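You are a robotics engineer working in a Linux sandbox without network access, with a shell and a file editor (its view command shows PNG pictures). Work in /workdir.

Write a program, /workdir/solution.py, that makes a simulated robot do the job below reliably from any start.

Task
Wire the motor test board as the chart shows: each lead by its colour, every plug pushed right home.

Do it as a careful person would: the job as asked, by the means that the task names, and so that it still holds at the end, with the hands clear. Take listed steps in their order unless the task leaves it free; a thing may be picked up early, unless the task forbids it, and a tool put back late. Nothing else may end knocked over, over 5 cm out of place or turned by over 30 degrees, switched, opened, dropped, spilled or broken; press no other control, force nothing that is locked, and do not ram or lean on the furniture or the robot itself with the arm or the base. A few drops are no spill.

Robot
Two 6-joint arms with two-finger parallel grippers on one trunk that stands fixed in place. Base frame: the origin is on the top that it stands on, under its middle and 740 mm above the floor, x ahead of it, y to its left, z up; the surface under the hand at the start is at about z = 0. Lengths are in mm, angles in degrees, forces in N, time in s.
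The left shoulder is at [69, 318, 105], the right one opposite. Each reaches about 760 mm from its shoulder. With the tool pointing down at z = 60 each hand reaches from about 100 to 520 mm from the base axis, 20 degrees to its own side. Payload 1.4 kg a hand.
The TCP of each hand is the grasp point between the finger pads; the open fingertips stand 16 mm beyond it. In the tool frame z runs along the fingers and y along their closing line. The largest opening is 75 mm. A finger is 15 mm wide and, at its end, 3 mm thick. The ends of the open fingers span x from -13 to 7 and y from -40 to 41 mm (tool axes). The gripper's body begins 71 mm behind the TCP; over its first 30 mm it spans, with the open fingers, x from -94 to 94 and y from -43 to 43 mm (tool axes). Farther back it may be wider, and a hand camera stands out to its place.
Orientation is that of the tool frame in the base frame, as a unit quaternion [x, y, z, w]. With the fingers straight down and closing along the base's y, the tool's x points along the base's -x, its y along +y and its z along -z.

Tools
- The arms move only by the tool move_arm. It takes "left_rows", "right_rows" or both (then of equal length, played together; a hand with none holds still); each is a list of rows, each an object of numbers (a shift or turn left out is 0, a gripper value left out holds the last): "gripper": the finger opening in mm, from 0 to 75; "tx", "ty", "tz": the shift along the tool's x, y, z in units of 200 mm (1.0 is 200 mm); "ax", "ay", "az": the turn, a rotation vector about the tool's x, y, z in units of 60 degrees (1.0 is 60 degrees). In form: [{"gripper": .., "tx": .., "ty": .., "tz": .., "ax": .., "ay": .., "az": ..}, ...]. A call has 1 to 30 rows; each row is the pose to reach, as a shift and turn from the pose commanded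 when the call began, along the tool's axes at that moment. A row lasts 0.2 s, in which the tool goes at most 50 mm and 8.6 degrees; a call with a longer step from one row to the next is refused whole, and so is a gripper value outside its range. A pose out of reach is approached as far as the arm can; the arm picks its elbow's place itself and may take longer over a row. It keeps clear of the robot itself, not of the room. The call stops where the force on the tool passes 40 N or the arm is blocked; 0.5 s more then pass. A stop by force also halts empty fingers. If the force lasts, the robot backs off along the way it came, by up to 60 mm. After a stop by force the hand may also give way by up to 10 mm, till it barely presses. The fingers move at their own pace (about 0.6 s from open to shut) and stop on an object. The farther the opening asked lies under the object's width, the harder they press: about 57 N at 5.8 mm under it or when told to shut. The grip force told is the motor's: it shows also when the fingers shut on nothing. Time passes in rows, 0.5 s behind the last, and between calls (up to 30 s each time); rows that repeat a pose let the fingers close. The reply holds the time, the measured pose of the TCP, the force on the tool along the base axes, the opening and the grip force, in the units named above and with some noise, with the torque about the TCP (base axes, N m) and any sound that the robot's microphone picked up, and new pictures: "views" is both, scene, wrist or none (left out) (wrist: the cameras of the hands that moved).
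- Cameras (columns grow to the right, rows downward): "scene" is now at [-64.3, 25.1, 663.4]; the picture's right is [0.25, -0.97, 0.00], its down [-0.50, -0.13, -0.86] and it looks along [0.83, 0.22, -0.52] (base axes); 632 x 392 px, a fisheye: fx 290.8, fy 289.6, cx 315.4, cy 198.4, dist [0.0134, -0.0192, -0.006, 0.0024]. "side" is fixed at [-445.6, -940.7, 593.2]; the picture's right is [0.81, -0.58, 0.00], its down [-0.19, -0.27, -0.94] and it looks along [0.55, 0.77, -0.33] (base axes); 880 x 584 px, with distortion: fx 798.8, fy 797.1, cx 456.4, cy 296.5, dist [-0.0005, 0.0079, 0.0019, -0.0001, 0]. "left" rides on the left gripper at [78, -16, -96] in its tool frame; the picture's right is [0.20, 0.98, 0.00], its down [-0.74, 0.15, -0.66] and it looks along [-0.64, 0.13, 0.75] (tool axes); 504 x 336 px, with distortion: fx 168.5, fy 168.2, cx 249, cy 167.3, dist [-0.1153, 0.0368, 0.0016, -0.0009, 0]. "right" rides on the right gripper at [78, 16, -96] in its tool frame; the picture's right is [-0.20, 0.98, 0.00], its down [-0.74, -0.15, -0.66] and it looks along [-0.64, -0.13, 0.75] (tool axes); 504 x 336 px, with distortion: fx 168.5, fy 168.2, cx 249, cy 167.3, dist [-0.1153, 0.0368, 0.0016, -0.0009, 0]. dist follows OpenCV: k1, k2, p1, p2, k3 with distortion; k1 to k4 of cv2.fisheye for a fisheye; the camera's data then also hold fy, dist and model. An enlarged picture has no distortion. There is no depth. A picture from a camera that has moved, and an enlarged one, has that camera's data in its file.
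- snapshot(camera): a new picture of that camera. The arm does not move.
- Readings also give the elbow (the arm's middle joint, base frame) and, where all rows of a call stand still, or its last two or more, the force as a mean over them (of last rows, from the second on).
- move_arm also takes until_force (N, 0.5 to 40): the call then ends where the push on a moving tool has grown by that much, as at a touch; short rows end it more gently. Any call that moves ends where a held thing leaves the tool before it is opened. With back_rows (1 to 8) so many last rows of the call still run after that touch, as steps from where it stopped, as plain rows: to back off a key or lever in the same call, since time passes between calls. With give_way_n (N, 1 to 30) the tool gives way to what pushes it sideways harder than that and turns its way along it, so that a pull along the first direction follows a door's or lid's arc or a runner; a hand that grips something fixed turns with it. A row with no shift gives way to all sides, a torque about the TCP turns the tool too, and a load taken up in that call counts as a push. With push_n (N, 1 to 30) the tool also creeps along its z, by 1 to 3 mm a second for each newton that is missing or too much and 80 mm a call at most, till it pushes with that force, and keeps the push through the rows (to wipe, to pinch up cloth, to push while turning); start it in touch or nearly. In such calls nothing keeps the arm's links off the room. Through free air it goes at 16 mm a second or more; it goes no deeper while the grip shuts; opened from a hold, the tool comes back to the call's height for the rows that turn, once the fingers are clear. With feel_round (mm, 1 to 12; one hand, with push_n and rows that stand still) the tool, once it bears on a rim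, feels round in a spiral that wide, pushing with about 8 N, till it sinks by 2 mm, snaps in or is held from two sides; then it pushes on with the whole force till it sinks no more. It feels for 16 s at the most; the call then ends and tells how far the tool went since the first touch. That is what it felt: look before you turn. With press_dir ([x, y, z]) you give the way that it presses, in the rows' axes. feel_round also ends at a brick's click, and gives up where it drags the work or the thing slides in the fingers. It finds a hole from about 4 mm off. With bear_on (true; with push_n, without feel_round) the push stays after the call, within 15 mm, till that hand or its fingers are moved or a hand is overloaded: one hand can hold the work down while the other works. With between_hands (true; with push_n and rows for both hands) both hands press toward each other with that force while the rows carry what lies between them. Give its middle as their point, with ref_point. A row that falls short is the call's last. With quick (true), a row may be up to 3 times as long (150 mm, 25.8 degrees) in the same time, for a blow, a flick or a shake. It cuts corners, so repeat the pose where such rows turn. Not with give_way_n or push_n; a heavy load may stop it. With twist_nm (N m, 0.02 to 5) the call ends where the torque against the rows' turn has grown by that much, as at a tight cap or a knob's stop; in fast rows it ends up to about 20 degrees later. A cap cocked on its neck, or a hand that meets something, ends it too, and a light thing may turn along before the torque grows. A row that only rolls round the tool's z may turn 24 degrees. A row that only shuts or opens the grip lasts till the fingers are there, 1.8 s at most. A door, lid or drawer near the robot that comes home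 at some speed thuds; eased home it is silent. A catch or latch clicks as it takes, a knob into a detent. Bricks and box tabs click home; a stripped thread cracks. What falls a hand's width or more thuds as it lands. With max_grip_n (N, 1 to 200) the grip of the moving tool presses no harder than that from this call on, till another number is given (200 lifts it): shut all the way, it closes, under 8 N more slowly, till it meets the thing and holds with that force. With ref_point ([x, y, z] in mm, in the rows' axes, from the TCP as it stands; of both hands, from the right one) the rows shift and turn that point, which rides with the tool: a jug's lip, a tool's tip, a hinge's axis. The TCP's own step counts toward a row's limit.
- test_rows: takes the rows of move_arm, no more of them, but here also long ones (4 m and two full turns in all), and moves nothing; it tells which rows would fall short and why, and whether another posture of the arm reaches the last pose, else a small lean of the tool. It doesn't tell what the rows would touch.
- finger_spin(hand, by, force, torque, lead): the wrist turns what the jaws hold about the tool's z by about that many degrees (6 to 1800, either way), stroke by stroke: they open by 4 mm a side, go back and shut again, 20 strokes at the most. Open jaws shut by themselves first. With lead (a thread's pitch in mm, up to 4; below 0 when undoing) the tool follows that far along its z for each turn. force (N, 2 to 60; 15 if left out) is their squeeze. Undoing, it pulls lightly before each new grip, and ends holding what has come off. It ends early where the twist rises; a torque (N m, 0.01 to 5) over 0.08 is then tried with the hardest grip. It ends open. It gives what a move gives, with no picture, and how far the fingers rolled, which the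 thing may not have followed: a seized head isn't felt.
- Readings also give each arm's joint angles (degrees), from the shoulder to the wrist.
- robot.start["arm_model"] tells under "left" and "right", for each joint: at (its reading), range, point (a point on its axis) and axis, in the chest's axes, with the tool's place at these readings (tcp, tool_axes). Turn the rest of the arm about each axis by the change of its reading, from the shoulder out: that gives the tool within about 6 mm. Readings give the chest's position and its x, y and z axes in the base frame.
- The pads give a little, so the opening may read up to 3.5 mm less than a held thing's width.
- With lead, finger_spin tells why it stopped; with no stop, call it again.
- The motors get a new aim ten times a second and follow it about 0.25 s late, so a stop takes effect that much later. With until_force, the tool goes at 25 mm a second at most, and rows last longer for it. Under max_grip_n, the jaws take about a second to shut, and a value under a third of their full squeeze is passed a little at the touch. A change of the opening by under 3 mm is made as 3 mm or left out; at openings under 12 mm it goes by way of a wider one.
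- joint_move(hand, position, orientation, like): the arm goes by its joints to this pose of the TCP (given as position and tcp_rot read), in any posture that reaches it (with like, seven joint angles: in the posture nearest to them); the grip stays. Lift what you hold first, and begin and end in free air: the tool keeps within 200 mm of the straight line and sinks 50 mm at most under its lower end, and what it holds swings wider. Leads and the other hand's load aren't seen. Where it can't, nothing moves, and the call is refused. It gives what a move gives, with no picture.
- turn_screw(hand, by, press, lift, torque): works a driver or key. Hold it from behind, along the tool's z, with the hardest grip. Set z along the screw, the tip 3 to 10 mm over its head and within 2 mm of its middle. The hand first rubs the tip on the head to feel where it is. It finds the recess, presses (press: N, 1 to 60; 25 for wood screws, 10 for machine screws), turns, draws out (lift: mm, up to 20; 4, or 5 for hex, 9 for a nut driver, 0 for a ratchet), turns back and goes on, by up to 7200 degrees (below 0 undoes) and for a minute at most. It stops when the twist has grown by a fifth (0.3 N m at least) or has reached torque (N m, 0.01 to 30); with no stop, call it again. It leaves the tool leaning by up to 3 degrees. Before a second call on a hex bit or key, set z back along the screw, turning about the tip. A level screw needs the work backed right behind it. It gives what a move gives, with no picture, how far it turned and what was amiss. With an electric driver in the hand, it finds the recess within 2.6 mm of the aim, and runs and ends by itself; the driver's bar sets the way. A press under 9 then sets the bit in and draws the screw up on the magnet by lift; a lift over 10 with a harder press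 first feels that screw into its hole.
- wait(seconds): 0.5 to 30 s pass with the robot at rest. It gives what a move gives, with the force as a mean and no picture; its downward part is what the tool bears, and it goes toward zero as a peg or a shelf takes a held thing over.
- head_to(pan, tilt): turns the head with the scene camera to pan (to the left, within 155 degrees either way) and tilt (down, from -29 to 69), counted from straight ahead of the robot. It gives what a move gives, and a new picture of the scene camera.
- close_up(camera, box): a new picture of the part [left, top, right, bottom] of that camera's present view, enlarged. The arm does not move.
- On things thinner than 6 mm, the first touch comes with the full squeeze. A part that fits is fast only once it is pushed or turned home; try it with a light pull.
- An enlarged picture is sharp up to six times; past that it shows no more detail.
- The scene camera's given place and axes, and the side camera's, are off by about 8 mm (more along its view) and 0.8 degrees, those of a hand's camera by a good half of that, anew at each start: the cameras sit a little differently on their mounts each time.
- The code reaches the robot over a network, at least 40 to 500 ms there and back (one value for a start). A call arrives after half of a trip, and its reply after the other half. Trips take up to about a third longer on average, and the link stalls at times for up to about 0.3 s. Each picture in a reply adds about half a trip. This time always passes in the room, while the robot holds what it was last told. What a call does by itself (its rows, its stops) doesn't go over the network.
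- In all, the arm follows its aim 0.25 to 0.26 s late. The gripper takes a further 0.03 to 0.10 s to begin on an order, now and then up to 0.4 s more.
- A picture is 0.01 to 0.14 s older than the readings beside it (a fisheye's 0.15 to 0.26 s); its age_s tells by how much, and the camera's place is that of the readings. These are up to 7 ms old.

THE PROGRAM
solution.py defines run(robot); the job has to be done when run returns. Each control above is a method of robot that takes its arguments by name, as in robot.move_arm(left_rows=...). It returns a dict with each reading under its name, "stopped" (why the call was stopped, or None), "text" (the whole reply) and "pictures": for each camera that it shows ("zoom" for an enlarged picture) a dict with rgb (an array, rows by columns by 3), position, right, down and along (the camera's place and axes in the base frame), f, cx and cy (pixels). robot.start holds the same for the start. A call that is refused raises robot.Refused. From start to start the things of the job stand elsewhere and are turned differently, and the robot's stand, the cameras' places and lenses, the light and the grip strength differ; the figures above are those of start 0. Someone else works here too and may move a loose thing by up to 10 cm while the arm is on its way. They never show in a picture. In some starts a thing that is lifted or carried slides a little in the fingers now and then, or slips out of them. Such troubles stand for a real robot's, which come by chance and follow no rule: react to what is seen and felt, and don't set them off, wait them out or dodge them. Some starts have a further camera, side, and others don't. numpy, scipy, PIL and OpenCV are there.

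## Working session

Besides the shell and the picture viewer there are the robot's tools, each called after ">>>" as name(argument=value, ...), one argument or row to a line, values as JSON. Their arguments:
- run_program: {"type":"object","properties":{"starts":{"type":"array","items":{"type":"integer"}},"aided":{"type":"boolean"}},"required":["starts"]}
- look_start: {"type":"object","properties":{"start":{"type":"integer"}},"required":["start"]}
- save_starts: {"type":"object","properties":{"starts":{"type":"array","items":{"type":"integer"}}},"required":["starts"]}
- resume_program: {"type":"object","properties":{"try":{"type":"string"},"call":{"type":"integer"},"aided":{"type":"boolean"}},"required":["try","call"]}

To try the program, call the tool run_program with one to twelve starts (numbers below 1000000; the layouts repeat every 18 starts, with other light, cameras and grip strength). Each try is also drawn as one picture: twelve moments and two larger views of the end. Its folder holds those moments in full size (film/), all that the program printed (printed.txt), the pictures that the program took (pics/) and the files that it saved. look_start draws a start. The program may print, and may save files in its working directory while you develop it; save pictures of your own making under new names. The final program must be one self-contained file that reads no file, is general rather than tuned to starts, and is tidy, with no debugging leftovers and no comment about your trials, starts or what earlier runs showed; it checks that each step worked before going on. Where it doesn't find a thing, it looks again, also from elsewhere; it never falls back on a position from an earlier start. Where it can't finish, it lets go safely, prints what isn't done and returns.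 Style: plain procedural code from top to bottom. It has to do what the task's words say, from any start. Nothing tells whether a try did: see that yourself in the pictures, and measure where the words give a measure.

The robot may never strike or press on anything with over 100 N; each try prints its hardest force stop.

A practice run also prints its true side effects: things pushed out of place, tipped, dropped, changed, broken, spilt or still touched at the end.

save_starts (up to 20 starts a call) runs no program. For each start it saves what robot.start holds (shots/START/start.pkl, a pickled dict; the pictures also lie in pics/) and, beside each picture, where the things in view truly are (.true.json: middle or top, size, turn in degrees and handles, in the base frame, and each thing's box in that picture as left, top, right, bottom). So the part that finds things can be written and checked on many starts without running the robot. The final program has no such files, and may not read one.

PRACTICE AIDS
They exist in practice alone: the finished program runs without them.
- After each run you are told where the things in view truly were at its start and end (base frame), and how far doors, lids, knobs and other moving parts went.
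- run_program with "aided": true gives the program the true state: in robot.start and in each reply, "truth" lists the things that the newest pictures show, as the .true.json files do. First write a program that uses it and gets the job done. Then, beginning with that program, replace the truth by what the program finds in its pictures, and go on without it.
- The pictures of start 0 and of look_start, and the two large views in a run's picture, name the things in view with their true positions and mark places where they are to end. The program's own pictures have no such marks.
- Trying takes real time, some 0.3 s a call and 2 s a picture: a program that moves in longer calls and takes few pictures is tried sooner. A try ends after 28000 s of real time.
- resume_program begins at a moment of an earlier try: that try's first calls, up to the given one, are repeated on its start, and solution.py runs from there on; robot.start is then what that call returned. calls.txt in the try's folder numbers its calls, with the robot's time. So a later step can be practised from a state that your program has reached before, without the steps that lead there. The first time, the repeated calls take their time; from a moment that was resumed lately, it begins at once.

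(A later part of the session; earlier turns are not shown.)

```bash
cd /workdir && cat src/p4_see.py
```

```text
# ---------------------------------------------------------------- chart and room

def hue_saturation_value(rgb):
    return np.moveaxis(cv2.cvtColor(np.float32(rgb) + 1, cv2.COLOR_RGB2HSV), -1, 0)


def four_corners(points):
    """Corners of a four-sided patch of pixels, clockwise from its top left."""
    hull = cv2.convexHull(np.float32(points))
    corners = cv2.approxPolyN(hull, 4).reshape(4, 2)
    return corners[np.argsort(heading((corners - corners.mean(0)).T))]


def colour_name(rgb, paper):
    hue, saturation, value = hue_saturation_value([[rgb / paper * 200]]).ravel()
    if saturation > 0.45 and value > 65:
        return min(HUES, key=lambda name: abs(wrap(hue - HUES[name])))
    return "black" if value < 90 else "white" if value > 206 else None


def read_chart(job, view):
    """The two sockets of each colour and the foot of the sheet, or None if the picture does not tell."""
    hue, saturation, value = hue_saturation_value(cv2.GaussianBlur(view["rgb"], (0, 0), 0.7))
    green = (np.abs(hue - 115) < 35) & (saturation > 0.12) & (saturation < 0.4) & (value > 50)
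    green = ndimage.binary_opening(green, np.ones((3, 3)))
    labels, count = ndimage.label(ndimage.binary_dilation(green, iterations=6))
    near, far, right, left, _ = BLOCKS[0]
    drawn = np.float32([[far, left], [far, right], [near, right], [near, left]])
    for label in range(1, count + 1):
        pixels = np.argwhere(green & (labels == label))[:, ::-1]
        if len(pixels) < 1200 or length(to_board(job["board"], on_level(view, pixels.mean(0), TOP))) < 120:
            continue
        plan = cv2.getPerspectiveTransform(drawn, four_corners(pixels))

        def colour_at(spots):
            return np.median(sample(view["rgb"], cv2.perspectiveTransform(spots[None], plan)[0]), 0)

        paper = colour_at(np.array([[x, y] for x in (-30, 10, 50) for y in (-160, 135, 160)], float))
        wiring = {}
        for name, spot in SOCKETS.items():
            wiring.setdefault(colour_name(colour_at(spot + 2.5 * circle(12)), paper), []).append(name)
        if None not in wiring and all(len(ends) == 2 for ends in wiring.values()):
            return wiring, on_level(view, cv2.perspectiveTransform(SHEET[None, 2:], plan)[0], 0)
    return None


def find_chart(job):
    """Read the wiring off the chart and note the chart as something to keep clear of."""
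    for y, radius in ((-140, 270), (-140, 200), (0, 400), (200, 300), (-400, 300)):
        reading = read_chart(job, look_from_head(job, from_board(job["board"], [260, y, 140]), radius))
        if reading:
            job["wiring"], foot = reading
            x, y, _ = to_board(job["board"], foot).T
            job["chart"] = (job["board"], (x.mean(), x.mean() + 200, y.min(), y.max(), 340))
            return
    raise Trouble("the chart cannot be read")


def table_edge(view, azimuth, nearest):
    """The clearest long step from dark table to light wall in about that direction: (normal, distance)."""
    light = np.log(cv2.GaussianBlur(view["rgb"][..., 2], (0, 0), 1) + 8)
    distances, best = np.arange(nearest, nearest + 700, 4.0), (-np.inf, None, None)
    for normal in direction(azimuth + np.arange(-8, 8.1, 0.5)):
        points = distances[:, None, None] * normal + np.arange(-1000, 1000, 10)[:, None] * np.cross(UP, normal)
        step = sample(light, to_pixel(view, points + 14 * normal)) - sample(light, to_pixel(view, points - 8 * normal))
        votes = ((ramp(step, 0.15, 0.5) - ramp(step, -0.15, -0.5)) * in_picture(view, points, 5)).sum(1)
        if votes.max() > best[0]:
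            best = (votes.max(), normal, distances[votes.argmax()])
    return best[1:]


def note_heaps(job, view):
    """Enter wide, strongly coloured things such as cloths in the map of heights (5 mm cells)."""
    grid = level_grid((-100, -1000), (900, 1000), 5, 0)
    hue, saturation, _ = hue_saturation_value(sample(view["rgb"], to_pixel(view, grid)))
    heap = ndimage.binary_opening((saturation > 0.58) & in_picture(view, grid), iterations=3)
    heap = ndimage.binary_fill_holes(ndimage.binary_closing(heap, iterations=3))
    job["heaps"] = np.maximum(job["heaps"], np.minimum(7 * ndimage.distance_transform_edt(heap), 130))


def heap_height(job, points):
    return ndimage.map_coordinates(job["heaps"], np.moveaxis((points[..., :2] + [100, 1000]) / 5, -1, 0), order=1)


def ground(job, points):
    """Height of the table, the board or a block under each point."""
    x, y, _ = np.moveaxis(to_board(job["board"], at_height(points, 0))[..., None], -2, 0)
    x0, x1, y0, y1, top = np.array([PLATE, *BLOCKS, *MOTORS]).T
    return (top * ((x > x0) & (x < x1) & (y > y0) & (y < y1))).max(-1)


def outside_boxes(frame, boxes, points):
    """How far each point is from the nearest of some boxes, which stand in a frame like the board's."""
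    x0, x1, y0, y1, top = np.array(boxes).T
    x, y, z = np.moveaxis(to_board(frame, points)[..., None], -2, 0)
    return np.max([x0 - x, x - x1, y0 - y, y - y1, z - top], 0).min(-1)


def room_around(job, points):
    """How far each point is from the table and everything known to stand on or around it."""
    plugs = [(x - 7, x + 7, y - 7, y + 7, TOP + 45) for x, y in map(SOCKETS.get, job["seated"])]
    gaps = [outside_boxes(job["board"], [PLATE, *BLOCKS, *MOTORS, *plugs], points)]
    if job["chart"]:
        gaps.append(outside_boxes(job["chart"][0], job["chart"][1:], points))
    gaps.append(points[..., 2] - heap_height(job, points))
    gaps += [distance - points @ normal for normal, distance in job["walls"]]
    gaps += [np.maximum(length(points[..., :2] - base[:2]) - 60, points[..., 2] - 170) for base in ARM_BASE.values()]
    gaps.append(length(points[..., :2]) - 60)
    return np.min(gaps, 0)


def gripper_points(hand, gap):
    """Points on the fingers, the housing and the camera, in the tool's frame."""
    fingers = [(x, side * min(gap / 2 + 3 + 30 * part, 47), 16 - 88 * part)
               for part in (0, 0.07, 0.14, 0.2, 0.35, 0.5, 0.65, 0.8, 1) for side in (-1, 1)
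               for x in np.linspace(7, -4 - 86 * part, 6)]
    housing = itertools.product((-88, -44, 0), (-42, 0, 42), (-75, -130, -200))
    camera = itertools.product((74, 102), MIRROR[hand] * np.array([0, 15, 30]), (-96, -124))
    bracket = itertools.product((20, 40, 58), (-15, 0, 15), (-92,))
    return np.array([*fingers, *housing, *camera, *bracket], float)


def clear(job, hand, pose, gap, margin):
    """Whether the gripper keeps a margin at a pose; toward the fingertips the margin shrinks to nothing."""
    outline = gripper_points(hand, gap)
    points = pose[0] + outline @ pose[1].T
    shoulder, elbow, wrist = chain(hand, joints_of(hand, pose))[1][1:4]
    room = np.minimum(room_around(job, points), length(points[:, None] - np.linspace(shoulder, elbow, 8)).min(1) - 42)
    return (reach_of(hand, pose[0]) > 135 and reach_of(other_hand(hand), wrist) > 185 + margin
            and (room > np.minimum(margin, 0.38 * (16 - outline[:, 2])) - 1.5).all())


def find_heaps(job):
    """Map the heaps on both sides of the board; returns the view to the left."""
    x, y, _ = job["board"]
    job["heaps"] = np.zeros_like(job["heaps"])
    for place in ([x + 80, y - 420, 0], [x + 130, y + 400, 0]):
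        view = look_from_head(job, np.array(place), 380)
        note_heaps(job, view)
    return view


def survey(job):
    """Find what the arms have to keep clear of: the chart, the walls and any heaps on the table."""
    find_chart(job)
    view = find_heaps(job)
    job["walls"] = [table_edge(view, 90, job["board"][1] + 400), table_edge(view, 0, job["board"][0] + 300)]


# ---------------------------------------------------------------- travelling

def raised(job, hand, pose, height, reach=None):
    """Motor angles above a pose, or moved in or out to a reach; the tool leans outward if it has to."""
    outward, z = unit(at_height(pose[0] - ARM_BASE[hand], 0)), max(height, pose[0][2])
    reach, lean = max(reach or reach_of(hand, pose[0]), min(NEAREST, 90 + 0.7 * z)), 0
    for _ in range(60):
        place = at_height(ARM_BASE[hand] + reach * outward, z)
        joints = motor_angles(job, hand, (place, turn(lean * np.cross(outward, UP)) @ pose[1]))
        if joints[3] > JOINT_MAX[3] - 1:
            lean += 3
        elif joints[2] < JOINT_MIN[2]:
            reach -= 10
        else:
            break
    return np.clip(joints, JOINT_MIN, JOINT_MAX)


def travel_height(job, start, end):
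    """A short way is taken directly; a long one above the board, or above the arches of the leads on it."""
    if length((end - start)[:2]) < 70:
        return 0
    way = np.linspace(start, end, 20)[:, :2]
    return 190 if any(length(way - socket_place(job["board"], name)[:2]).min() < 150 for name in job["seated"]) else 130


def on_tether(job, route):
    """A route drawn in so far that the held lead stays slack, if its other end is plugged in."""
    if job["tether"] is None:
        return route
    ways = np.array([position for position, _ in route]) - job["tether"]
    reach = np.maximum(np.linspace(*length(ways[[0, -1]]), len(ways)), SLACK_LEAD)
    ways *= np.minimum(reach / length(ways), 1)[:, None]
    return [(job["tether"] + way, rotation) for way, (_, rotation) in zip(ways, route)]


def travel(job, hand, pose, height=None, hanging=0, **options):
    """Go to a pose through free air: up, round whatever is in the way of the hand or its load, and down."""
    start, gap, routes = true_pose(job, hand), opening(job, hand), []
    height = height or max(travel_height(job, start[0], pose[0]), start[0][2], pose[0][2])
    unavoidable = 2.0 * sum(not clear(job, hand, end, gap, 25) for end in (start, pose))
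    for first, last in ((None, None), (None, 380), (380, None), (240, 240), (300, 300), (380, 380)):
        stops = [raised(job, hand, end, height, reach)
                 for end, reach in ((start, None), (start, first), (pose, last), (pose, None))]
        across = [true_pose(job, hand, stops[0])]
        for here, there in zip(stops, stops[1:]):
            count = int(np.ceil(np.abs((there - here) / JOINT_STEP).max()))
            across += [true_pose(job, hand, joints) for joints in np.linspace(here, there, count + 1)[1:]]
        route = on_tether(job, line(start, across[0], 40) + across[1:] + line(across[-1], pose, 40))
        faults = sum(1 + 5 * (not clear(job, hand, each, gap, 3)) for each in route
                     if not clear(job, hand, each, gap, 25))
        if hanging:
            faults += 0.1 * (room_around(job, np.array([each[0] for each in across]) - hanging * UP) < 70).sum()
        routes.append((faults + 0.05 * len(route), route))
        if faults <= unavoidable:
            break
    move(job, hand, min(routes, key=lambda route: route[0])[1], step=49, **options)


def park(job, hand, stance=STANCES[0]):
    azimuth, radius = -MIRROR[hand] * stance[0], stance[1]
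    pose = (at_height(ARM_BASE[hand] + radius * direction(azimuth), 160), tool_rotation(azimuth, 10))
    if length(true_pose(job, hand)[0] - pose[0]) > 40:
        travel(job, hand, pose)


# ---------------------------------------------------------------- finding plugs

def tint(view, colour, near):
    """How much each pixel looks like the body of a plug of that colour, and like a pin (both 0 to 1)."""
    rgb = cv2.GaussianBlur(view["rgb"], (0, 0), 0.6)
    hue, saturation, value = hue_saturation_value(rgb)
    cell = max(1.0, 2 * view["lens"][0, 0] / length(near - view["place"]))
    coarse = cv2.resize(np.uint8(np.minimum(rgb, 255)), None, fx=1 / cell, fy=1 / cell, interpolation=cv2.INTER_AREA)
    wide = cv2.morphologyEx(coarse.max(2), cv2.MORPH_OPEN, cv2.getStructuringElement(cv2.MORPH_ELLIPSE, (11, 11)))
    lighter = value / (cv2.resize(np.maximum(cv2.medianBlur(coarse.max(2), 25), wide), value.shape[::-1]) + 1.0)
    if colour in HUES:
        width, pale, full = TINTS[colour]
        body = (ramp(np.abs(wrap(hue - HUES[colour])), width, width - 7)
                * ramp(saturation, pale, full) * ramp(value, 12, 30))
    elif colour == "white":
        body = ramp(lighter, 1.1, 1.5) * ramp(saturation, 0.24, 0.14)
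    else:
        # Black is neutral, whereas the table is brownish and the board bluish, in the shade too.
        warmth = cv2.GaussianBlur(np.log((rgb[..., 0] + 3) / (rgb[..., 2] + 3)), (0, 0), 0.6)
        warmth -= np.median(np.r_[TABLE_WARMTH, warmth[np.abs(warmth - TABLE_WARMTH) < 0.13]]) - TABLE_WARMTH
        body = ramp(np.abs(warmth - 0.02), 0.16, 0.07) * ramp(saturation, 0.3, 0.2) * ramp(lighter, 1.5, 1.1)
    glint = ramp(lighter, 1.15, 1.8) * ramp(saturation, 0.28, 0.16)
    glint = cv2.dilate(np.float32(glint), np.ones((int(cell) | 1,) * 2, np.uint8))
    return np.dstack([np.float32(body), cv2.GaussianBlur(glint, (0, 0), cell / 3)])


def outline_score(view, image, middles, ways, edge):
    """How well a tint fills the outlines of plugs, probed edge mm to either side, and glints at their pins."""
    rays = unit(middles - view["place"])
    sides = unit(np.cross(ways, rays))
    forward = np.cross(rays, sides)
    bulge = forward * np.abs((ways * rays).sum(-1, keepdims=True))
    # A probe is (along the plug, to its side, round its end, straight on).
    inner = [(-7, 0, 0, 0), (0, 0, 0, 0), (7, 0, 0, 0), (-24, 0, 0, 0)]
    outer = [(0, -11, 0, 0), (0, 11, 0, 0), (PIN_END, 0, 0, 6), (PIN_END, 0, 0, 3)]
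    for side in (-1, 1):
        for along in (-21.5, -19, -9, -5, -1, 3, 7, 11):
            radius = np.interp(along, PLUG_ALONG, PLUG_RADIUS)
            inner.append((along, side * max(radius - edge, 0), 0, 0))
            outer.append((along, side * (radius + edge), 0, 0))
        for along, out, end in ((SHOULDER, 3.6, 1), (SHOULDER, 4.6, 1), (-12.5, 4.8, -1)):
            rim = end * np.sqrt(BODY_RADIUS ** 2 - out ** 2)
            inner.append((along, side * (out - edge / 2), rim, -end * edge))
            outer.append((along, side * (out + edge / 2), rim, end * edge))
    pin = [(19, 0, 0, 0), (21, 0, 0, 0), (20, -8, 0, 0), (20, 8, 0, 0), (PIN_END, 0, 0, 6)]
    points = middles[:, None] + np.array(inner + outer + pin) @ np.stack([ways, sides, bulge, forward], 1)
    body, glint = np.moveaxis(sample(image, to_pixel(view, points)), -1, 0)
    filled = (body * in_picture(view, points))[:, :len(inner)].mean(1) - body[:, len(inner):-len(pin)].mean(1)
    return filled * (0.6 + 0.5 * (glint[:, -5:-3].mean(1) - glint[:, -3:].mean(1)))


def in_sight(job, view, points):
    """Whether no arm, seated plug or chart stands between a camera and each point."""
    things = [(socket_place(job["board"], name) + z * UP, 9 * (name in job["seated"]))
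              for name in SOCKETS for z in (5, 15, 25, 35)]
    for hand in HANDS:
        pose = true_pose(job, hand)
        if length(pose[0] - view["place"]) < 160:
            continue
        joints = np.vstack([at_height(ARM_BASE[hand], 0), chain(hand, read_joints(job, hand))[1][1:5], pose[0]])
        for ends, radii in zip(zip(joints, joints[1:]), ((70, 55), (46, 50), (50, 35), (35, 35), (55, 25))):
            things += zip(np.linspace(*ends, 10), np.linspace(*radii, 10))
    middles, radii = map(np.array, zip(*things))
    misses = length(np.cross(unit(points - view["place"])[:, None], middles - view["place"]))
    frame, (front, _, right, left, _) = job["chart"]
    eye, spots = to_board(frame, view["place"]), to_board(frame, points)
    crossing = eye[1] + (spots[:, 1] - eye[1]) * (front - eye[0]) / np.maximum(spots[:, 0] - eye[0], 1)
    return (misses > radii).all(1) & ~((spots[:, 0] > front + 15) & (crossing > right + 15) & (crossing < left - 15))


def best_of(score, start, spread, rounds=9, count=200):
    """Parameters near start with the highest score, by narrowing random search."""
    random = np.random.default_rng(0)
    best, spread = np.array(start, float), np.array(spread, float)
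    for _ in range(rounds):
        trials = best + spread * random.normal(size=(count, len(best))) * (random.random((count, len(best))) < 0.6)
        trials[0] = best
        scores = score(trials)
        best, spread = trials[scores.argmax()], spread * 0.72
    return best, scores.max()


def lying_plugs(job, parameters):
    """Plugs from rows of (x, y, azimuth, elevation), each resting on what is under it."""
    ways = direction(parameters[:, 2], parameters[:, 3])
    along = np.array([-22.5, -17, -11, -5, 1, 7, 13.5, 18, 22.5])
    under = ground(job, parameters[:, None, :2] + along[:, None] * ways[:, None, :2])
    rest = (under + np.interp(along, PLUG_ALONG, PLUG_RADIUS) - along * ways[:, 2:]).max(1)
    return np.c_[parameters[:, :2], rest], ways


def fit_lying_plug(job, view, image, start, edges):
    """Refine a lying plug in a tint; where the picture leaves a choice, it lies low, and not with its pin up."""
    spread = np.array([4, 4, 10, 10.0])
    for edge in edges:
        def score(parameters):
            middles, ways = lying_plugs(job, parameters)
            odd = 0.008 * (middles[:, 2] - ground(job, middles)) + np.maximum(-0.04 * ways[:, 2], 0.3 * ways[:, 2])
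            return outline_score(view, image, middles, ways, edge) - odd

        start, _ = best_of(score, start, spread)
        spread /= 2.5
    middles, ways = lying_plugs(job, start[None])
    return (middles[0], ways[0]), outline_score(view, image, middles, ways, edges[-1])[0]


def distinct_plugs(job, fits, colour, least=0.4):
    """Those fits that are clear enough and no repeat of a better one, the clearest first."""
    plugs = []
    for plug, quality in sorted(fits, key=lambda fit: -fit[1]):
        # Edges and lettering can look like a black or white plug.
        doubtful = colour not in HUES and outside_boxes(job["board"], BLOCKS + MOTORS, at_height(plug[0], 0)) < 12
        enough = least + 0.12 * (colour == "white") + 0.11 * doubtful
        if quality > enough and all(length(plug[0] - other[0]) > 14 for other, _ in plugs):
            plugs.append((plug, quality))
    return plugs


def find_plugs(job, view, colour, near, radius):
    """The loose plugs of a colour that a picture shows around a place, the clearest first."""
    image = tint(view, colour, near)
    grid = level_grid(near - radius, near + radius, 2, 0)
    grid[..., 2] = ground(job, grid) + BODY_RADIUS
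    plan = sample(image, to_pixel(view, grid))[..., 0] * in_picture(view, grid)
    blob = cv2.GaussianBlur(plan, (0, 0), 2) - 0.7 * cv2.GaussianBlur(plan, (0, 0), 8)
    peaks = (blob == ndimage.maximum_filter(blob, 5)) & (blob > 0.33)
    peaks[peaks] = (room_around(job, grid[peaks] + 40 * UP) > 0) & in_sight(job, view, grid[peaks])
    fine = np.clip(1.4 * length(near - view["place"]) / view["lens"][0, 0], 0.8, 1.8)
    found = []
    for spot in grid[peaks][np.argsort(-blob[peaks])[:40]]:
        trials = np.array([[*(spot + shift * direction(azimuth))[:2], azimuth, 0]
                           for azimuth in range(0, 360, 10) for shift in (-7, -2, 3)])
        scores = outline_score(view, image, at_height(trials, spot[2]), direction(trials[:, 2]), 2.5)
        if scores.max() > 0.25:
            start = trials[scores.argmax()]
            fits = [fit_lying_plug(job, view, image, start + [0, 0, flip, 0], (2.2, fine)) for flip in (0, 180)]
            found.append(max(fits, key=lambda fit: fit[1]))
    return distinct_plugs(job, found, colour)


def stereo_score(views, images, middles, ways, edge):
    """The outline score over two views; where they leave a choice, a plug's pin does not point up."""
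    fits = [outline_score(view, image, middles, ways, edge) for view, image in zip(views, images)]
    return np.mean(fits, 0) - 0.2 * np.maximum(ways[:, 2] - 0.1, 0)


def fit_plug_in_space(views, images, plug):
    """Refine a plug in two views; returns it and how well it fits."""
    ray = unit(plug[0] - np.mean([view["place"] for view in views], 0))
    side = unit(np.cross(plug[1], ray))
    shifts = np.array([4 * np.cross(ray, side), 1.5 * side, 5 * ray])
    leans = np.array([0.13 * side, 0.3 * np.cross(plug[1], side)])

    def plugs(changes):
        return plug[0] + changes[:, :3] @ shifts, unit(plug[1] + changes[:, 3:] @ leans)

    fine, best = np.clip(1.4 * length(plug[0] - views[0]["place"]) / views[0]["lens"][0, 0], 0.8, 1.8), np.zeros(5)
    for edge, spread in ((2.2, 1), (fine, 0.5), (fine / 2, 0.2)):
        best, _ = best_of(lambda changes: stereo_score(views, images, *plugs(changes), edge), best, [spread] * 5, 6, 100)
    middles, ways = plugs(best[None])
    return (middles[0], ways[0]), stereo_score(views, images, middles, ways, fine)[0]


def triangulate_plugs(job, views, colour, near, radius):
    """The loose plugs of a colour that two pictures show around a place, however they lie, lean or hang."""
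    images = [tint(view, colour, near) for view in views]
    grid = np.array([level_grid(near - radius, near + radius, 2.5, z) for z in range(0, 80, 3)])
    solid = np.min([sample(image, to_pixel(view, grid))[..., 0] * in_picture(view, grid)
                    for view, image in zip(views, images)], 0)
    blob = ndimage.gaussian_filter(solid, (0, 1.6, 1.6)) - 0.7 * ndimage.gaussian_filter(solid, (0, 6.4, 6.4))
    peaks = (blob == ndimage.maximum_filter(blob, (7, 5, 5))) & (blob > 0.3)
    peaks[peaks] = (grid[peaks][:, 2] > ground(job, grid[peaks]) - 16) & (room_around(job, grid[peaks] + 40 * UP) > 0)
    trials = np.array(list(itertools.product(range(0, 360, 12), (20, 0, -20, -40, -60, -75), (-8, -3, 2, 7), (-3, 0, 3))))
    ways = direction(trials[:, 0], trials[:, 1])
    shifts = trials[:, 2:3] * ways + trials[:, 3:] * direction(trials[:, 0] + 90)
    starts = []
    for spot in grid[peaks][np.argsort(-blob[peaks])[:radius // 6]]:
        scores = stereo_score(views, images, spot + shifts, ways, 2.8)
        for _ in range(4):
            best = scores.argmax()
            starts.append((scores[best], (spot + shifts[best], ways[best])))
            scores[(ways @ ways[best] > 0.8) & (length(shifts - shifts[best]) < 7)] = -1
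    starts.sort(key=lambda start: -start[0])
    seated, found = [socket_place(job["board"], name) + 14 * UP for name in job["seated"]], []
    for (middle, way), quality in (fit_plug_in_space(views, images, plug) for score, plug in starts[:30] if score > 0.2):
        if all(length((middle - other) / [1, 1, 2]) > 11 for other in seated):
            lowest = ground(job, ball(middle, 5)).min() + BODY_RADIUS - 1
            found.append(((at_height(middle, max(middle[2], lowest)), way), quality))
    return distinct_plugs(job, found, colour, 0.33)


def look_closely(job, hand, colour, pose, near, radius):
    """Take a hand to a pose and find the plugs round a place. Only the wrist rolls between the two pictures."""
    joints, roll = motor_angles(job, hand, pose), np.eye(6)[5]
    asides = [true_pose(job, hand, joints + angle * roll) for angle in (32, -32, 20, -20)
              if abs(joints[5] + angle) < JOINT_MAX[5]]
    travel(job, hand, max(asides, key=lambda aside: clear(job, hand, aside, 40, 15)), grip=40)
    area = near + ball(0, radius) * [1, 1, 0.4]
    settle(job, hand)
    first = look_from_hand(job, hand, area)
    drive(job, hand, [np.r_[job["command"][hand][:5], joints[5]]])
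    call(job, "wait", seconds=0.5)
    return triangulate_plugs(job, [first, look_from_hand(job, hand, area)], colour, near, radius)


# ---------------------------------------------------------------- watching the board

def look_at_board(job):
    """The head's view of the board, and an image of it in which shade counts for less than colour."""
    view = look_from_head(job, from_board(job["board"], [20, 0, TOP]), 250)
    image = cv2.GaussianBlur(np.log(view["rgb"] + 15), (0, 0), 1.2)
    return view, image - np.float32(0.6) * image.mean(2, keepdims=True)


def remember_board(job):
    """Note what the board looks like, point by point, and what shows where plugs will stand."""
    view, image = look_at_board(job)
    points = level_grid((PLATE[0] - 9, PLATE[2] - 9), (PLATE[1] + 9, PLATE[3] + 9), 4, 0).reshape(-1, 3)
    points += np.random.default_rng(0).uniform(-2, 2, points.shape)
    points[:, 2] = ground(job, from_board(job["board"], points))
    job["looks"] = points, sample(image, to_pixel(view, from_board(job["board"], points)))
    job["empty looks"] = {name: above_socket(job, view, image, name) for name in SOCKETS}


def above_socket(job, view, image, name):
    return sample(image, to_pixel(view, socket_place(job["board"], name) + np.arange(0, 24, 1.5)[:, None] * UP))


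def track_board(job):
    """Follow the board if it has been shifted; returns the head's view and image of it."""
    view, image = look_at_board(job)
    board = job["board"]
    for every, spread, rounds, count in ((13, [60, 60, 10], 11, 200), (1, [1.5, 1.5, 0.5], 6, 50)):
        points, colours = (each[::every] for each in job["looks"])

        def likeness(boards):
            seen = sample(image, to_pixel(view, np.array([from_board(each, points) for each in boards])))
            return 1 - ramp(length(seen - colours), 0, 0.25).mean(1)

        board, _ = best_of(likeness, board, spread, rounds, count)
    before, after = likeness([job["board"], board])
    if after > max(before + 0.01, 0.3) and length((board - job["board"]) * [1, 1, 2]) > 1.5:
        job["board"] = board
    return view, image


def inspect(job):
    """With the hands out of the way, see where the board is and whether a plug has come out again."""
    for hand in HANDS:
        park(job, hand)
    view, image = track_board(job)
    for name, colour in list(job["seated"].items()):
        if np.median(length(above_socket(job, view, image, name) - job["empty looks"][name])) < 0.07:
            print(f"{colour} lead: the plug has come out of socket {name}")
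            del job["seated"][name]
```

```bash
cd /workdir && cat src/p5_job.py
```

```text
# ---------------------------------------------------------------- picking

def grasp_pose(job, plug, tilt, roll=0, twist=0, along=HEEL):
    """The tool's pose with its pads on a loose plug and its tips as low as the plug's underside."""
    azimuth = heading(plug[1]) + 180 + twist
    rotation = turn(roll * direction(azimuth)) @ tool_rotation(azimuth, tilt)
    grip = plug[0] + along * plug[1]
    corners = grip + (list(itertools.product((-3, 5), (-4, 4), (16,))) - PAD) @ rotation.T
    floor = np.clip(ground(job, corners).max(), grip[2] - BODY_RADIUS, grip[2] - 3)
    return grip - rotation @ PAD + (floor - corners[:, 2].min()) * UP, rotation


def as_held(pose, plug):
    """A plug in the tool's frame, once the fingers have shut on it at a pose."""
    way = unit(plug[1] @ pose[1] * [1, 0, 1])
    return (plug[0] + HEEL * plug[1] - pose[0]) @ pose[1] * [1, 0, 1] - HEEL * way, way


def backed_off(pose, distance):
    return pose[0] + distance * unit(UP - pose[1][:, 2]), pose[1]


def can_stand(job, hand, pose, gap):
    """Whether the tool can come down to a pose."""
    above = backed_off(pose, 45)
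    # A tool that leans to one side lands on its lower finger and sinks as it shuts.
    landed = (pose[0] + (gap / 2 - 2) * abs(pose[1][2, 1]) * UP, pose[1])
    return (slack(job, hand, pose) > 3 and slack(job, hand, above) > 1
            and clear(job, hand, landed, gap, 10) and clear(job, hand, above, gap + 12, 10))


def grasp_choices(job, hand, plug):
    """(cost, pose, room between the fingers) of the grasps within reach.

    From a cost of 200 on, a grasp is only good for moving the plug.
    """
    lying = hinge(plug)[2] < ground(job, hinge(plug)) + 11
    for tilt, roll, twist in itertools.product(range(-25, 46, 7), (0, 9, -9, 18, -18, 28, -28), range(0, 360, 15)):
        first = grasp_pose(job, plug, tilt, roll, twist)
        skew = np.degrees(np.arcsin(min(abs(plug[1] @ first[1][:, 1]), 1)))
        if skew > 46 or slack(job, hand, first) < 2:
            continue
        awkward = roll ** 2 / (3 if lying else 12) + 1.5 * skew
        awkward += sum(150 if length(turn_between(first[1], rotation)) < 20 else 80
                       for place, rotation in job["failed grasps"] if length(plug[0] - place) < 8)
        held = as_held(first, plug)
        costs = [(200 + abs(tilt) + abs(along) + 3 * max(HEEL - along, 0),
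                  grasp_pose(job, plug, tilt, roll, twist, along)) for along in (-7, 4, 12, -18, -27)]
        if 10 < held_angle(held) < 100 and skew < 31 and swings_safely(held):
            costs.append((abs(held_angle(held) - HELD_ANGLE) - 45, first))
        for (cost, pose), (gap, risk) in itertools.product(costs, ((28, 0), (22, 20), (16, 100), (9, 250))):
            yield awkward + cost + risk, pose, gap


def plan_grasp(job, hand, plug, like=None):
    """The best of a hand's grasp choices that has room; rather one that is like a given pose."""
    def rank(choice):
        return choice[0] + (length(turn_between(like[1], choice[1][1])) if like else 0)

    for cost, pose, gap in sorted(grasp_choices(job, hand, plug), key=rank):
        if can_stand(job, hand, pose, gap):
            return cost, pose, gap
    return np.inf, None, None


def holds_plug(job, hand):
    return 7.5 < opening(job, hand) < 12


def holds_lead(job, hand):
    return 1.5 < opening(job, hand) < 12


def pick(job, hand, colour, plug):
    """Take up a loose plug; returns the plug in the tool's frame."""
    _, pose, gap = plan_grasp(job, hand, plug)
    for _ in range(4):
        if pose is None:
            raise Trouble("the plug is out of reach")
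        planned = pose
        found = look_closely(job, hand, colour, backed_off(pose, 45), plug[0], 55)
        if not found:
            job["mistaken"].append(plug[0])
            raise Trouble("the plug is not where it seemed to be")
        plug, _ = min(found, key=lambda other: length(other[0][0] - plug[0]) - 150 * other[1])
        _, pose, gap = plan_grasp(job, hand, plug, planned)
        if pose and length(pose[0] - planned[0]) < 20 and length(turn_between(pose[1], planned[1])) < 22:
            break
    else:
        raise Trouble("the plug does not show clearly")
    # Beside another plug the fingers open so little that one of them wedges in between.
    crowded = sum(length(other[0] - tool_point(pose, PAD)) < 26 for other, _ in found) > 1
    slide(job, hand, (pose[0] + 22 * UP, pose[1]), 15, grip=16 if crowded else np.clip(gap - 2, 18, 24))
    come_down(job, hand, PAD, tool_point(pose, PAD), 1.3, 4)
    if abs(pose[1][2, 1]) > 0.1 and not crowded:
        set_grip(job, hand, 15)
        come_down(job, hand, PAD, tool_point(pose, PAD), 2.5, 4)
    set_grip(job, hand, 0)
    if not holds_lead(job, hand):
        job["failed grasps"].append((plug[0], pose[1]))
        raise Trouble("the fingers did not close on the plug alone")
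    job["held"] = as_held(true_pose(job, hand), plug)
    position, rotation = backed_off(pose, 45)
    for name in filled_sockets(job, colour):
        job["tether"] = socket_place(job["board"], name) + 45 * UP
        position = position + 0.08 * at_height(job["tether"] - position, 0)
    slide(job, hand, (position, rotation), 15)
    return job["held"]


def let_go(job, hand):
    """Open the fingers a little and draw them off."""
    relax(job, hand)
    set_grip(job, hand, 26)
    job["tether"] = None
    slide(job, hand, backed_off(true_pose(job, hand), 55), 15)


# ---------------------------------------------------------------- standing a plug up

def held_angle(held):
    return np.degrees(np.arctan2(held[1][0], held[1][2]))


def hinge(held):
    """The point that a held plug turns about between the pads."""
    return held[0] + HEEL * held[1]


def held_at(point, angle):
    way = turn([0, angle, 0]) @ UP
    return point - HEEL * way, way


def look_at_held(job, hand, held):
    """An enlarged picture of the held plug's front end, as a view in the tool's frame."""
    pose = true_pose(job, hand)
    return in_frame(look_from_hand(job, hand, ball(tool_point(pose, held[0] + SHOULDER * held[1]), 20)), pose)


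def held_image(view, colour, held):
    """The three colours of a close picture of a held plug, and its tint."""
    light, body = cv2.GaussianBlur(np.log(view["rgb"] + 15), (0, 0), 1.2), tint(view, colour, held[0])[..., 0]
    if colour == "black":  # a pin in the shade is as neutral as the body, but not as dark
        body *= ramp(light[..., 1] - np.percentile(light[..., 1], 2), 0.65, 0.35)
    return np.dstack([light, body])


def front_score(view, image, middles, ways):
    """How well the edges and the tint in an image fit the shoulders and pins of plugs."""
    rays = unit(middles + SHOULDER * ways - view["place"])
    sides = unit(np.cross(ways, rays))[:, None]
    forward = np.cross(rays[:, None], sides)
    away = (ways * rays).sum(-1)[:, None, None]
    squash = np.abs(away) + 0.02
    # A probe lies on a circle round the plug: (along the plug, radius, angle from straight ahead).
    probes = [(SHOULDER - 0.1, BODY_RADIUS - 0.1, angle) for angle in (12, 34, 46, 58)]
    probes += [(11, BODY_RADIUS, 90), (19.5, PIN_RADIUS, 90), (20.7, PIN_RADIUS, 90)]
    probes += [(PIN_END, 1.75, angle) for angle in (5, 18, 32, 45)]
    along, radius, angle = np.array([(a, r, side * b) for a, r, b in probes for side in (-1, 1)]).T[..., None]
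    sine, cosine = np.sin(np.radians(angle)), np.cos(np.radians(angle))
    points = middles[:, None] + along * ways[:, None] + radius * (sine * sides + squash * cosine * forward)
    # A pin that points toward the camera hides the middle of the shoulder and shows its own foot.
    points[:, :2] += np.minimum(away, 0) * 8.2 * forward
    normals = 0.2 * unit(squash * sine * sides + cosine * forward)
    steps = sample(image, to_pixel(view, points - normals)) - sample(image, to_pixel(view, points + normals))
    edges = length(steps[..., :3])
    inside, outside = (sample(image, to_pixel(view, (points + out * normals)[:, :10]))[..., 3] for out in (-3, 3))
    return (edges / (edges + 0.4)).mean(1) + (inside - outside) @ np.r_[0.05, 0.05, [0.015] * 8]


def fit_held(views, colour, held, slide_spread, angle_spread):
    """The held plug as the pictures show it, given what was expected and how surely; and how clear it is."""
    images = [held_image(view, colour, held) for view in views]

    def plugs(changes):
        along, across, aside, angle = changes.T[..., None]
        ways = direction(0, 90 - held_angle(held) - angle[:, 0])
        return hinge(held) + (along - HEEL) * ways + across * np.cross([0, 1, 0], ways) + aside * [0, 1, 0], ways

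    def score(changes):
        middles, ways = plugs(changes)
        fits = np.mean([front_score(view, image, middles, ways) for view, image in zip(views, images)], 0)
        off_the_pads = np.maximum(hinge((middles, ways)) - [5, 2, 14], 0).sum(1)
        return fits - 0.02 * off_the_pads - 0.015 * np.log1p((changes / [slide_spread, 1, 1, angle_spread]) ** 2).sum(1)

    angles = np.arange(-9, 112, 3) - held_angle(held)
    grid = np.array(list(itertools.product(np.arange(-16, 16, 0.35), (0,), np.arange(-3, 4) * 0.55, angles)))
    fits = [best_of(score, start, [0.3, 0.5, 0.2, 1.2], 6, 120) for start in grid[score(grid).argsort()[-8:]]]
    best, clearness = max(fits, key=lambda fit: fit[1])
    middles, ways = plugs(best[None])
    return (middles[0], ways[0]), clearness


def swing_pose(held, wall, part):
    """The tool's pose when part (0 to 1) of the swing against a wall is done."""
    spot, normal = wall
    first_tilt = max(HELD_ANGLE, held_angle(held) - 55)
    rotation = tool_rotation(heading(normal), first_tilt + min(part, 1) * (HELD_ANGLE - first_tilt))
    lean = (held_angle(held) - first_tilt) * (1 - part)
    heel = spot + PIN_RADIUS * normal + SWING_ARM * direction(heading(normal), 90 - lean) - lean / 25 * UP
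    return heel - rotation @ hinge(held), rotation


def swing(job, hand, held, wall):
    """Hold the plug lightly and draw its pin against a wall until the plug stands upright."""
    def out(pose):
        return (tool_point(pose, hinge(held)) - wall[0]) @ wall[1] - PIN_RADIUS

    position, rotation = swing_pose(held, wall, 0)
    start = (position + 4 * wall[1], rotation)
    travel(job, hand, (start[0] + 18 * UP, rotation))
    come_down(job, hand, PAD, tool_point(start, PAD), 1.8, 0)
    set_grip(job, hand, 0, LIGHT_GRIP)
    parts = np.linspace(1, 0, 21)
    outs = [out(swing_pose(held, wall, part)) for part in parts]
    for _ in range(12):
        left = out(true_pose(job, hand))
        if left < 2.5:
            break
        position, rotation = pose = swing_pose(held, wall, min(np.interp(left, outs, parts) + 0.08, 1))
        press_on(job, hand, (position + (max(left - 7, -2) - out(pose)) * wall[1], rotation))
    set_grip(job, hand, 0)
    slide(job, hand, (true_pose(job, hand)[0] + 6 * wall[1] + 24 * UP, rotation), 12)


def firmly_held(job, hand, held):
    x, _, z = hinge(held)
    return holds_plug(job, hand) and -12 < x < 4.5 and -1 < z < 14.5 and 2 < held_angle(held) < 106


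def swings_safely(held):
    """Whether a plug's hinge keeps clear of the pads' edges, above all of the sloping one that it creeps toward."""
    x, _, z = hinge(held)
    return z < 13 and z - x < 15.5


def see_held(job, hand, colour, expected):
    """The held plug and a view that shows it; the hand moves a little if something is in the way."""
    fits = []
    for looks_left in range(2, -1, -1):
        view = look_at_held(job, hand, expected)
        fits.append((*fit_held([view], colour, expected, 3, 8), view))
        if fits[-1][1] > 0.5 or not looks_left:
            break
        position, rotation = true_pose(job, hand)
        travel(job, hand, true_pose(job, hand, raised(job, hand, (position, rotation), position[2] + 30)))
    held, clearness, view = max(fits, key=lambda fit: fit[1])
    job["held"] = held
    if clearness < 0.3 or not firmly_held(job, hand, held):
        raise Trouble("the plug has slipped in the fingers")
    return held, view


def find_wall(job, hand, held, sockets):
    """A spot on a block's side, near the sockets, where a hand can swing its plug: (spot, normal)."""
    walls = []
    for x0, x1, y0, y1, _ in BLOCKS:
        walls += [((x, y), azimuth) for x, azimuth in ((x0, 180), (x1, 0)) for y in np.arange(y0 + 14, y1 - 13, 12)]
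        walls += [((x, y), azimuth) for y, azimuth in ((y0, -90), (y1, 90)) for x in np.arange(x0 + 14, x1 - 13, 10)]
    middle = np.mean([SOCKETS[name] for name in sockets], 0)
    for place, azimuth in sorted(walls, key=lambda wall: length(wall[0] - middle)):
        wall = (from_board(job["board"], at_height(place, TOP - 9)), direction(azimuth + job["board"][2]))
        if ground(job, wall[0] + 28 * wall[1]) < TOP and all(
                can_stand(job, hand, swing_pose(held, wall, part), 24) for part in (0, 0.5, 1)):
            return wall
    return None


def stand_up(job, hand, held, colour):
    """Bring the held plug in line with the fingers; returns it and the view that shows it so."""
    sockets, expected = job["wiring"][colour], held
    wall = find_wall(job, hand, held, sockets)
    rotation = swing_pose(held, wall, 0)[1]
    travel(job, hand, (at_height(wall[0], TOP + 16) - rotation @ pin_end(held), rotation))
    track_board(job)
    for swings_left in range(3, -1, -1):
        held, view = see_held(job, hand, colour, expected)
        if held_angle(held) < HELD_ANGLE + 12 and way_in(job, hand, held, empty_sockets(job, colour)[0]) is not None:
            return held, view
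        wall = find_wall(job, hand, held, sockets)
        if wall is None or not swings_left or held_angle(held) < HELD_ANGLE + 4 or not swings_safely(held):
            break
        swing(job, hand, held, wall)
        expected = held_at(hinge(held), HELD_ANGLE + 4)
    raise Trouble("the plug cannot be stood up")


# ---------------------------------------------------------------- plugging in

def pin_end(plug):
    return plug[0] + PIN_END * plug[1]


def upright_pose(held, azimuth, place):
    """The tool's pose that holds the plug upright with the end of its pin at a place."""
    rotation = tool_rotation(azimuth, held_angle(held))
    return place - rotation @ pin_end(held), rotation


def way_in(job, hand, held, name):
    """An azimuth at which a hand can push its plug into a socket, or None."""
    socket = socket_place(job["board"], name)
    outward = np.clip(heading(socket - ARM_BASE[hand]), -60, 60)
    job = dict(job, seated=set(job["seated"]) - {name})
    for azimuth in outward + np.array([0, 20, -20, 40, -40, 60, -60, 80, -80]):
        if can_stand(job, hand, upright_pose(held, azimuth, socket - 9 * UP), 26):
            return azimuth
    return None


def takers(job, name):
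    """The hands that can push a plug into a socket, rather those that have reach to spare."""
    for angles in ((12, 28), (18, 28), (25,)):
        hands = [hand for hand in HANDS
                 if all(way_in(job, hand, held_at(PAD, angle), name) is not None for angle in angles)]
        if hands:
            break
    return sorted(hands, key=lambda hand: reach_of(hand, socket_place(job["board"], name)))


def sunk(job, hand, held):
    """How far the pin's end is below the sockets' tops."""
    return TOP - tool_point(true_pose(job, hand), pin_end(held))[2]


def touch_and_look(job, hand, held, colour, view, socket, azimuth, side):
    """Rest the pin beside a socket; returns the held plug and the socket's place as they show there."""
    beside = socket + 2 * direction(azimuth) + 10.5 * side * direction(azimuth + 90)
    travel(job, hand, upright_pose(held, azimuth, beside + 12 * UP))
    come_down(job, hand, pin_end(held), beside, 2, 7)
    close = look_at_held(job, hand, held)
    held, _ = fit_held([close, view], colour, held, 2, 3)
    pose = true_pose(job, hand)
    ray = unit(pin_end(held) - close["place"])
    depth_error = sunk(job, hand, held) / (pose[1] @ ray)[2]
    if abs(depth_error) > 10 or not firmly_held(job, hand, held):
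        raise Trouble("the plug has slipped in the fingers")
    seen, clearness = socket_near(out_of_frame(close, pose), socket)
    return (held[0] + depth_error * ray, held[1]), seen if clearness > 0.3 else socket


def push_home(job, hand, held, azimuth, place):
    """Push down on a pin that rests at a place, and once more after it snaps in; returns whether it is home."""
    job["sounds"].clear()
    home = motor_angles(job, hand, upright_pose(held, azimuth, place - 9 * UP))
    with contextlib.suppress(Trouble):
        for force in (8, 17, 22, 26, 29):
            snapped = bool(job["sounds"])
            drive(job, hand, [pushing(hand, home, pin_end(held), -force * UP)], step=10)
            if snapped and force > 20 or sunk(job, hand, held) < 3:
                break
    drive(job, hand, [pushing(hand, home, pin_end(held), -3 * UP)], step=15)
    relax(job, hand)
    return job["sounds"][-1:] == ["snap"] and sunk(job, hand, held) > 6


def plug_in(job, hand, held, colour, view, name):
    """Set the pin on a socket, and around it if it does not drop in there, and push the plug home."""
    azimuth = way_in(job, hand, held, name)
    around = level_grid((-4, -4), (4.1, 4.1), 0.5, 0).reshape(-1, 3)
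    for side in (1, -1, 1):
        plug, socket = touch_and_look(job, hand, held, colour, view, socket_place(job["board"], name), azimuth,
                                      side * (np.sign(azimuth) or 1))
        chances = np.exp(-length(around) ** 2 / 5)
        for _ in range(4):
            aim = socket + around[((length(around[:, None] - around) < 1.6) @ chances).argmax()]
            slide(job, hand, upright_pose(plug, azimuth, aim + 7 * UP), 12)
            come_down(job, hand, pin_end(plug), aim, 0.7, 8)
            landed = at_height(tool_point(true_pose(job, hand), pin_end(plug)), TOP)
            if sunk(job, hand, plug) > 0.5 and push_home(job, hand, plug, azimuth, landed):
                return
            chances *= ramp(length(socket + around - landed), 0.5, 2) + 0.1
    raise Trouble(f"the plug does not go into socket {name}")


def pull_out(job, hand, name):
    """Take a plug out of its socket again; returns the plug in the tool's frame."""
    socket, azimuth = socket_place(job["board"], name), way_in(job, hand, held_at(PAD, 25), name)
    if azimuth is None:
        raise Trouble(f"socket {name} is out of reach")
    held = job["held"] = held_at(PAD - [2, 0, 5], 25)
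    position, rotation = pose = upright_pose(held, azimuth, socket - 8.5 * UP)
    travel(job, hand, (position + 14 * UP - 28 * direction(azimuth), rotation), grip=30)
    slide(job, hand, (position + 8 * UP, rotation), 10)
    come_down(job, hand, PAD, tool_point(pose, PAD), 1.3, 0)
    set_grip(job, hand, 0)
    if not holds_plug(job, hand):
        raise Trouble(f"the fingers did not close on the plug in socket {name}")
    job["sounds"].clear()
    joints = read_joints(job, hand)
    for force in (7, 11, 14, 17, 20, 24):
        drive(job, hand, [pushing(hand, joints, pin_end(held), force * UP)], step=10)
        if "pop" in job["sounds"] or sunk(job, hand, held) < -8:
            del job["seated"][name]
            slide(job, hand, (position + 40 * UP, rotation), 15)
            return held
    let_go(job, hand)
    raise Trouble(f"the plug does not come out of socket {name}")


# ---------------------------------------------------------------- laying plugs down

def flat_room(job, plug, step=1):
    """How much empty ground, level within a step, lies all round a plug, up to 50 mm."""
    radii = np.arange(5, 55, 5)
    points = plug[0] + radii[:, None, None] * at_height(circle(16), 0)
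    level = np.abs(ground(job, points) + BODY_RADIUS - plug[0][2]) < step
    return 5 * np.cumprod((level & (room_around(job, points + 30 * UP) > 14)).all(1)).sum()


def lying_at(job, place, azimuth):
    return at_height(place, ground(job, place) + BODY_RADIUS), direction(azimuth)


def handiness(job, hand, plug):
    """A quick guess at the cost of a hand's grasp on a plug that comes to lie about like this."""
    for tilt in (-25, -15, -5, 5):
        poses = [backed_off(grasp_pose(job, plug, tilt, 0, twist), 45) for twist in (-12, 12)]
        if all(slack(job, hand, pose) > 4 for pose in poses) and clear(job, hand, grasp_pose(job, plug, tilt), 22, 25):
            return tilt + 25
    return 200


def spots_near(job, name):
    """Ways for a plug to lie while the other end of its lead is in a socket."""
    socket = socket_place(job["board"], name)
    spots = [lying_at(job, socket + distance * direction(azimuth), azimuth)
             for distance in (165, 150, 180, 135, 195) for azimuth in range(0, 360, 8)]
    return [spot for spot in spots if spot[0][2] < TOP and flat_room(job, spot) >= 20]


def hanging_pose(job, hand, place, height):
    """A pose of the tool at that height from which the lead's other plug hangs over a place."""
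    outward = at_height(place - ARM_BASE[hand], 0)
    reach = max(length(outward) - HANG_OUT, NEAREST)
    rotation = tool_rotation(heading(outward), 30 + 28 * ramp(reach, 390, 540))
    return true_pose(job, hand, raised(job, hand, (at_height(ARM_BASE[hand], 0) + reach * unit(outward), rotation), height))


def trail(job, hand, socket, next_hands, earlier):
    """The direction from a socket in which a lead's loose plug is easy to take, wherever it comes to rest."""
    def cost(azimuth):
        spots = [lying_at(job, socket + distance * direction(azimuth), azimuth) for distance in (135, 155, 180, 215)]
        cramped = reach_of(hand, spots[-1][0]) < NEAREST + 15
        awkward = min(sum(handiness(job, each, spot) for spot in spots[:3]) for each in next_hands or HANDS)
        roomy = sum((spot[0][2] < TOP) * np.sqrt(flat_room(job, spot, 13)) for spot in spots)
        tried = sum(length(spots[1][0] - place) < 50 for place in earlier)
        return 300 * cramped + awkward - 20 * roomy + 120 * tried

    return direction(min(range(0, 360, 6), key=cost))


def lay_other_plug(job, hand, colour, sockets):
    """Lift the whole lead, set its hanging plug down and trail it toward the first socket."""
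    socket = socket_place(job["board"], sockets[0])
    way = trail(job, hand, socket, takers(job, sockets[1]), job["trails"].setdefault(colour, []))
    job["trails"][colour].append(socket + 150 * way)
    job["last seen"][colour] = [socket + 150 * way]
    travel(job, hand, hanging_pose(job, hand, socket + 225 * way, CARRY_HEIGHT), CARRY_HEIGHT, HANG_DOWN)
    if not holds_plug(job, hand):
        raise Trouble("the plug has slipped out of the fingers")
    move(job, hand, [hanging_pose(job, hand, socket + distance * way, HANG_DOWN - down)
                     for distance, down in ((225, -50), (225, 0), (190, 35), (140, 60), (90, 70))], step=22)


def put_down(job, hand, held, colour, taker):
    """Lay the held plug down where the taker can get a good grasp on it."""
    tethers = filled_sockets(job, colour)
    places = [(x, y, 0) for x in range(-100, 101, 50) for y in (-250, 250, -320, 320)] + [(-190, 0, 0)]
    spots = spots_near(job, tethers[0]) if tethers else [
        lying_at(job, place, azimuth) for place in from_board(job["board"], places) for azimuth in range(0, 360, 30)]
    forward, here = np.sign(held[1][0]), true_pose(job, hand)[0]
    tilt = np.clip(held_angle(held) - 90 * forward, -25, 35)
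    for spot in sorted(spots, key=lambda spot: (handiness(job, taker, spot) - 2 * flat_room(job, spot)
                                                + 0.05 * length(spot[0] - here))):
        for lean in (0, 12, -12, 24):
            position, rotation = grasp_pose(job, spot, tilt + lean, 0, 90 - 90 * forward)
            lowest = tool_point((position, rotation), pin_end(held))[2]
            pose = (position + max(3, spot[0][2] - lowest) * UP, rotation)
            if can_stand(job, hand, pose, 26):
                travel(job, hand, pose)
                let_go(job, hand)
                job["last seen"][colour] = [spot[0]]
                return
    raise Trouble("there is nowhere to put the plug down")
```

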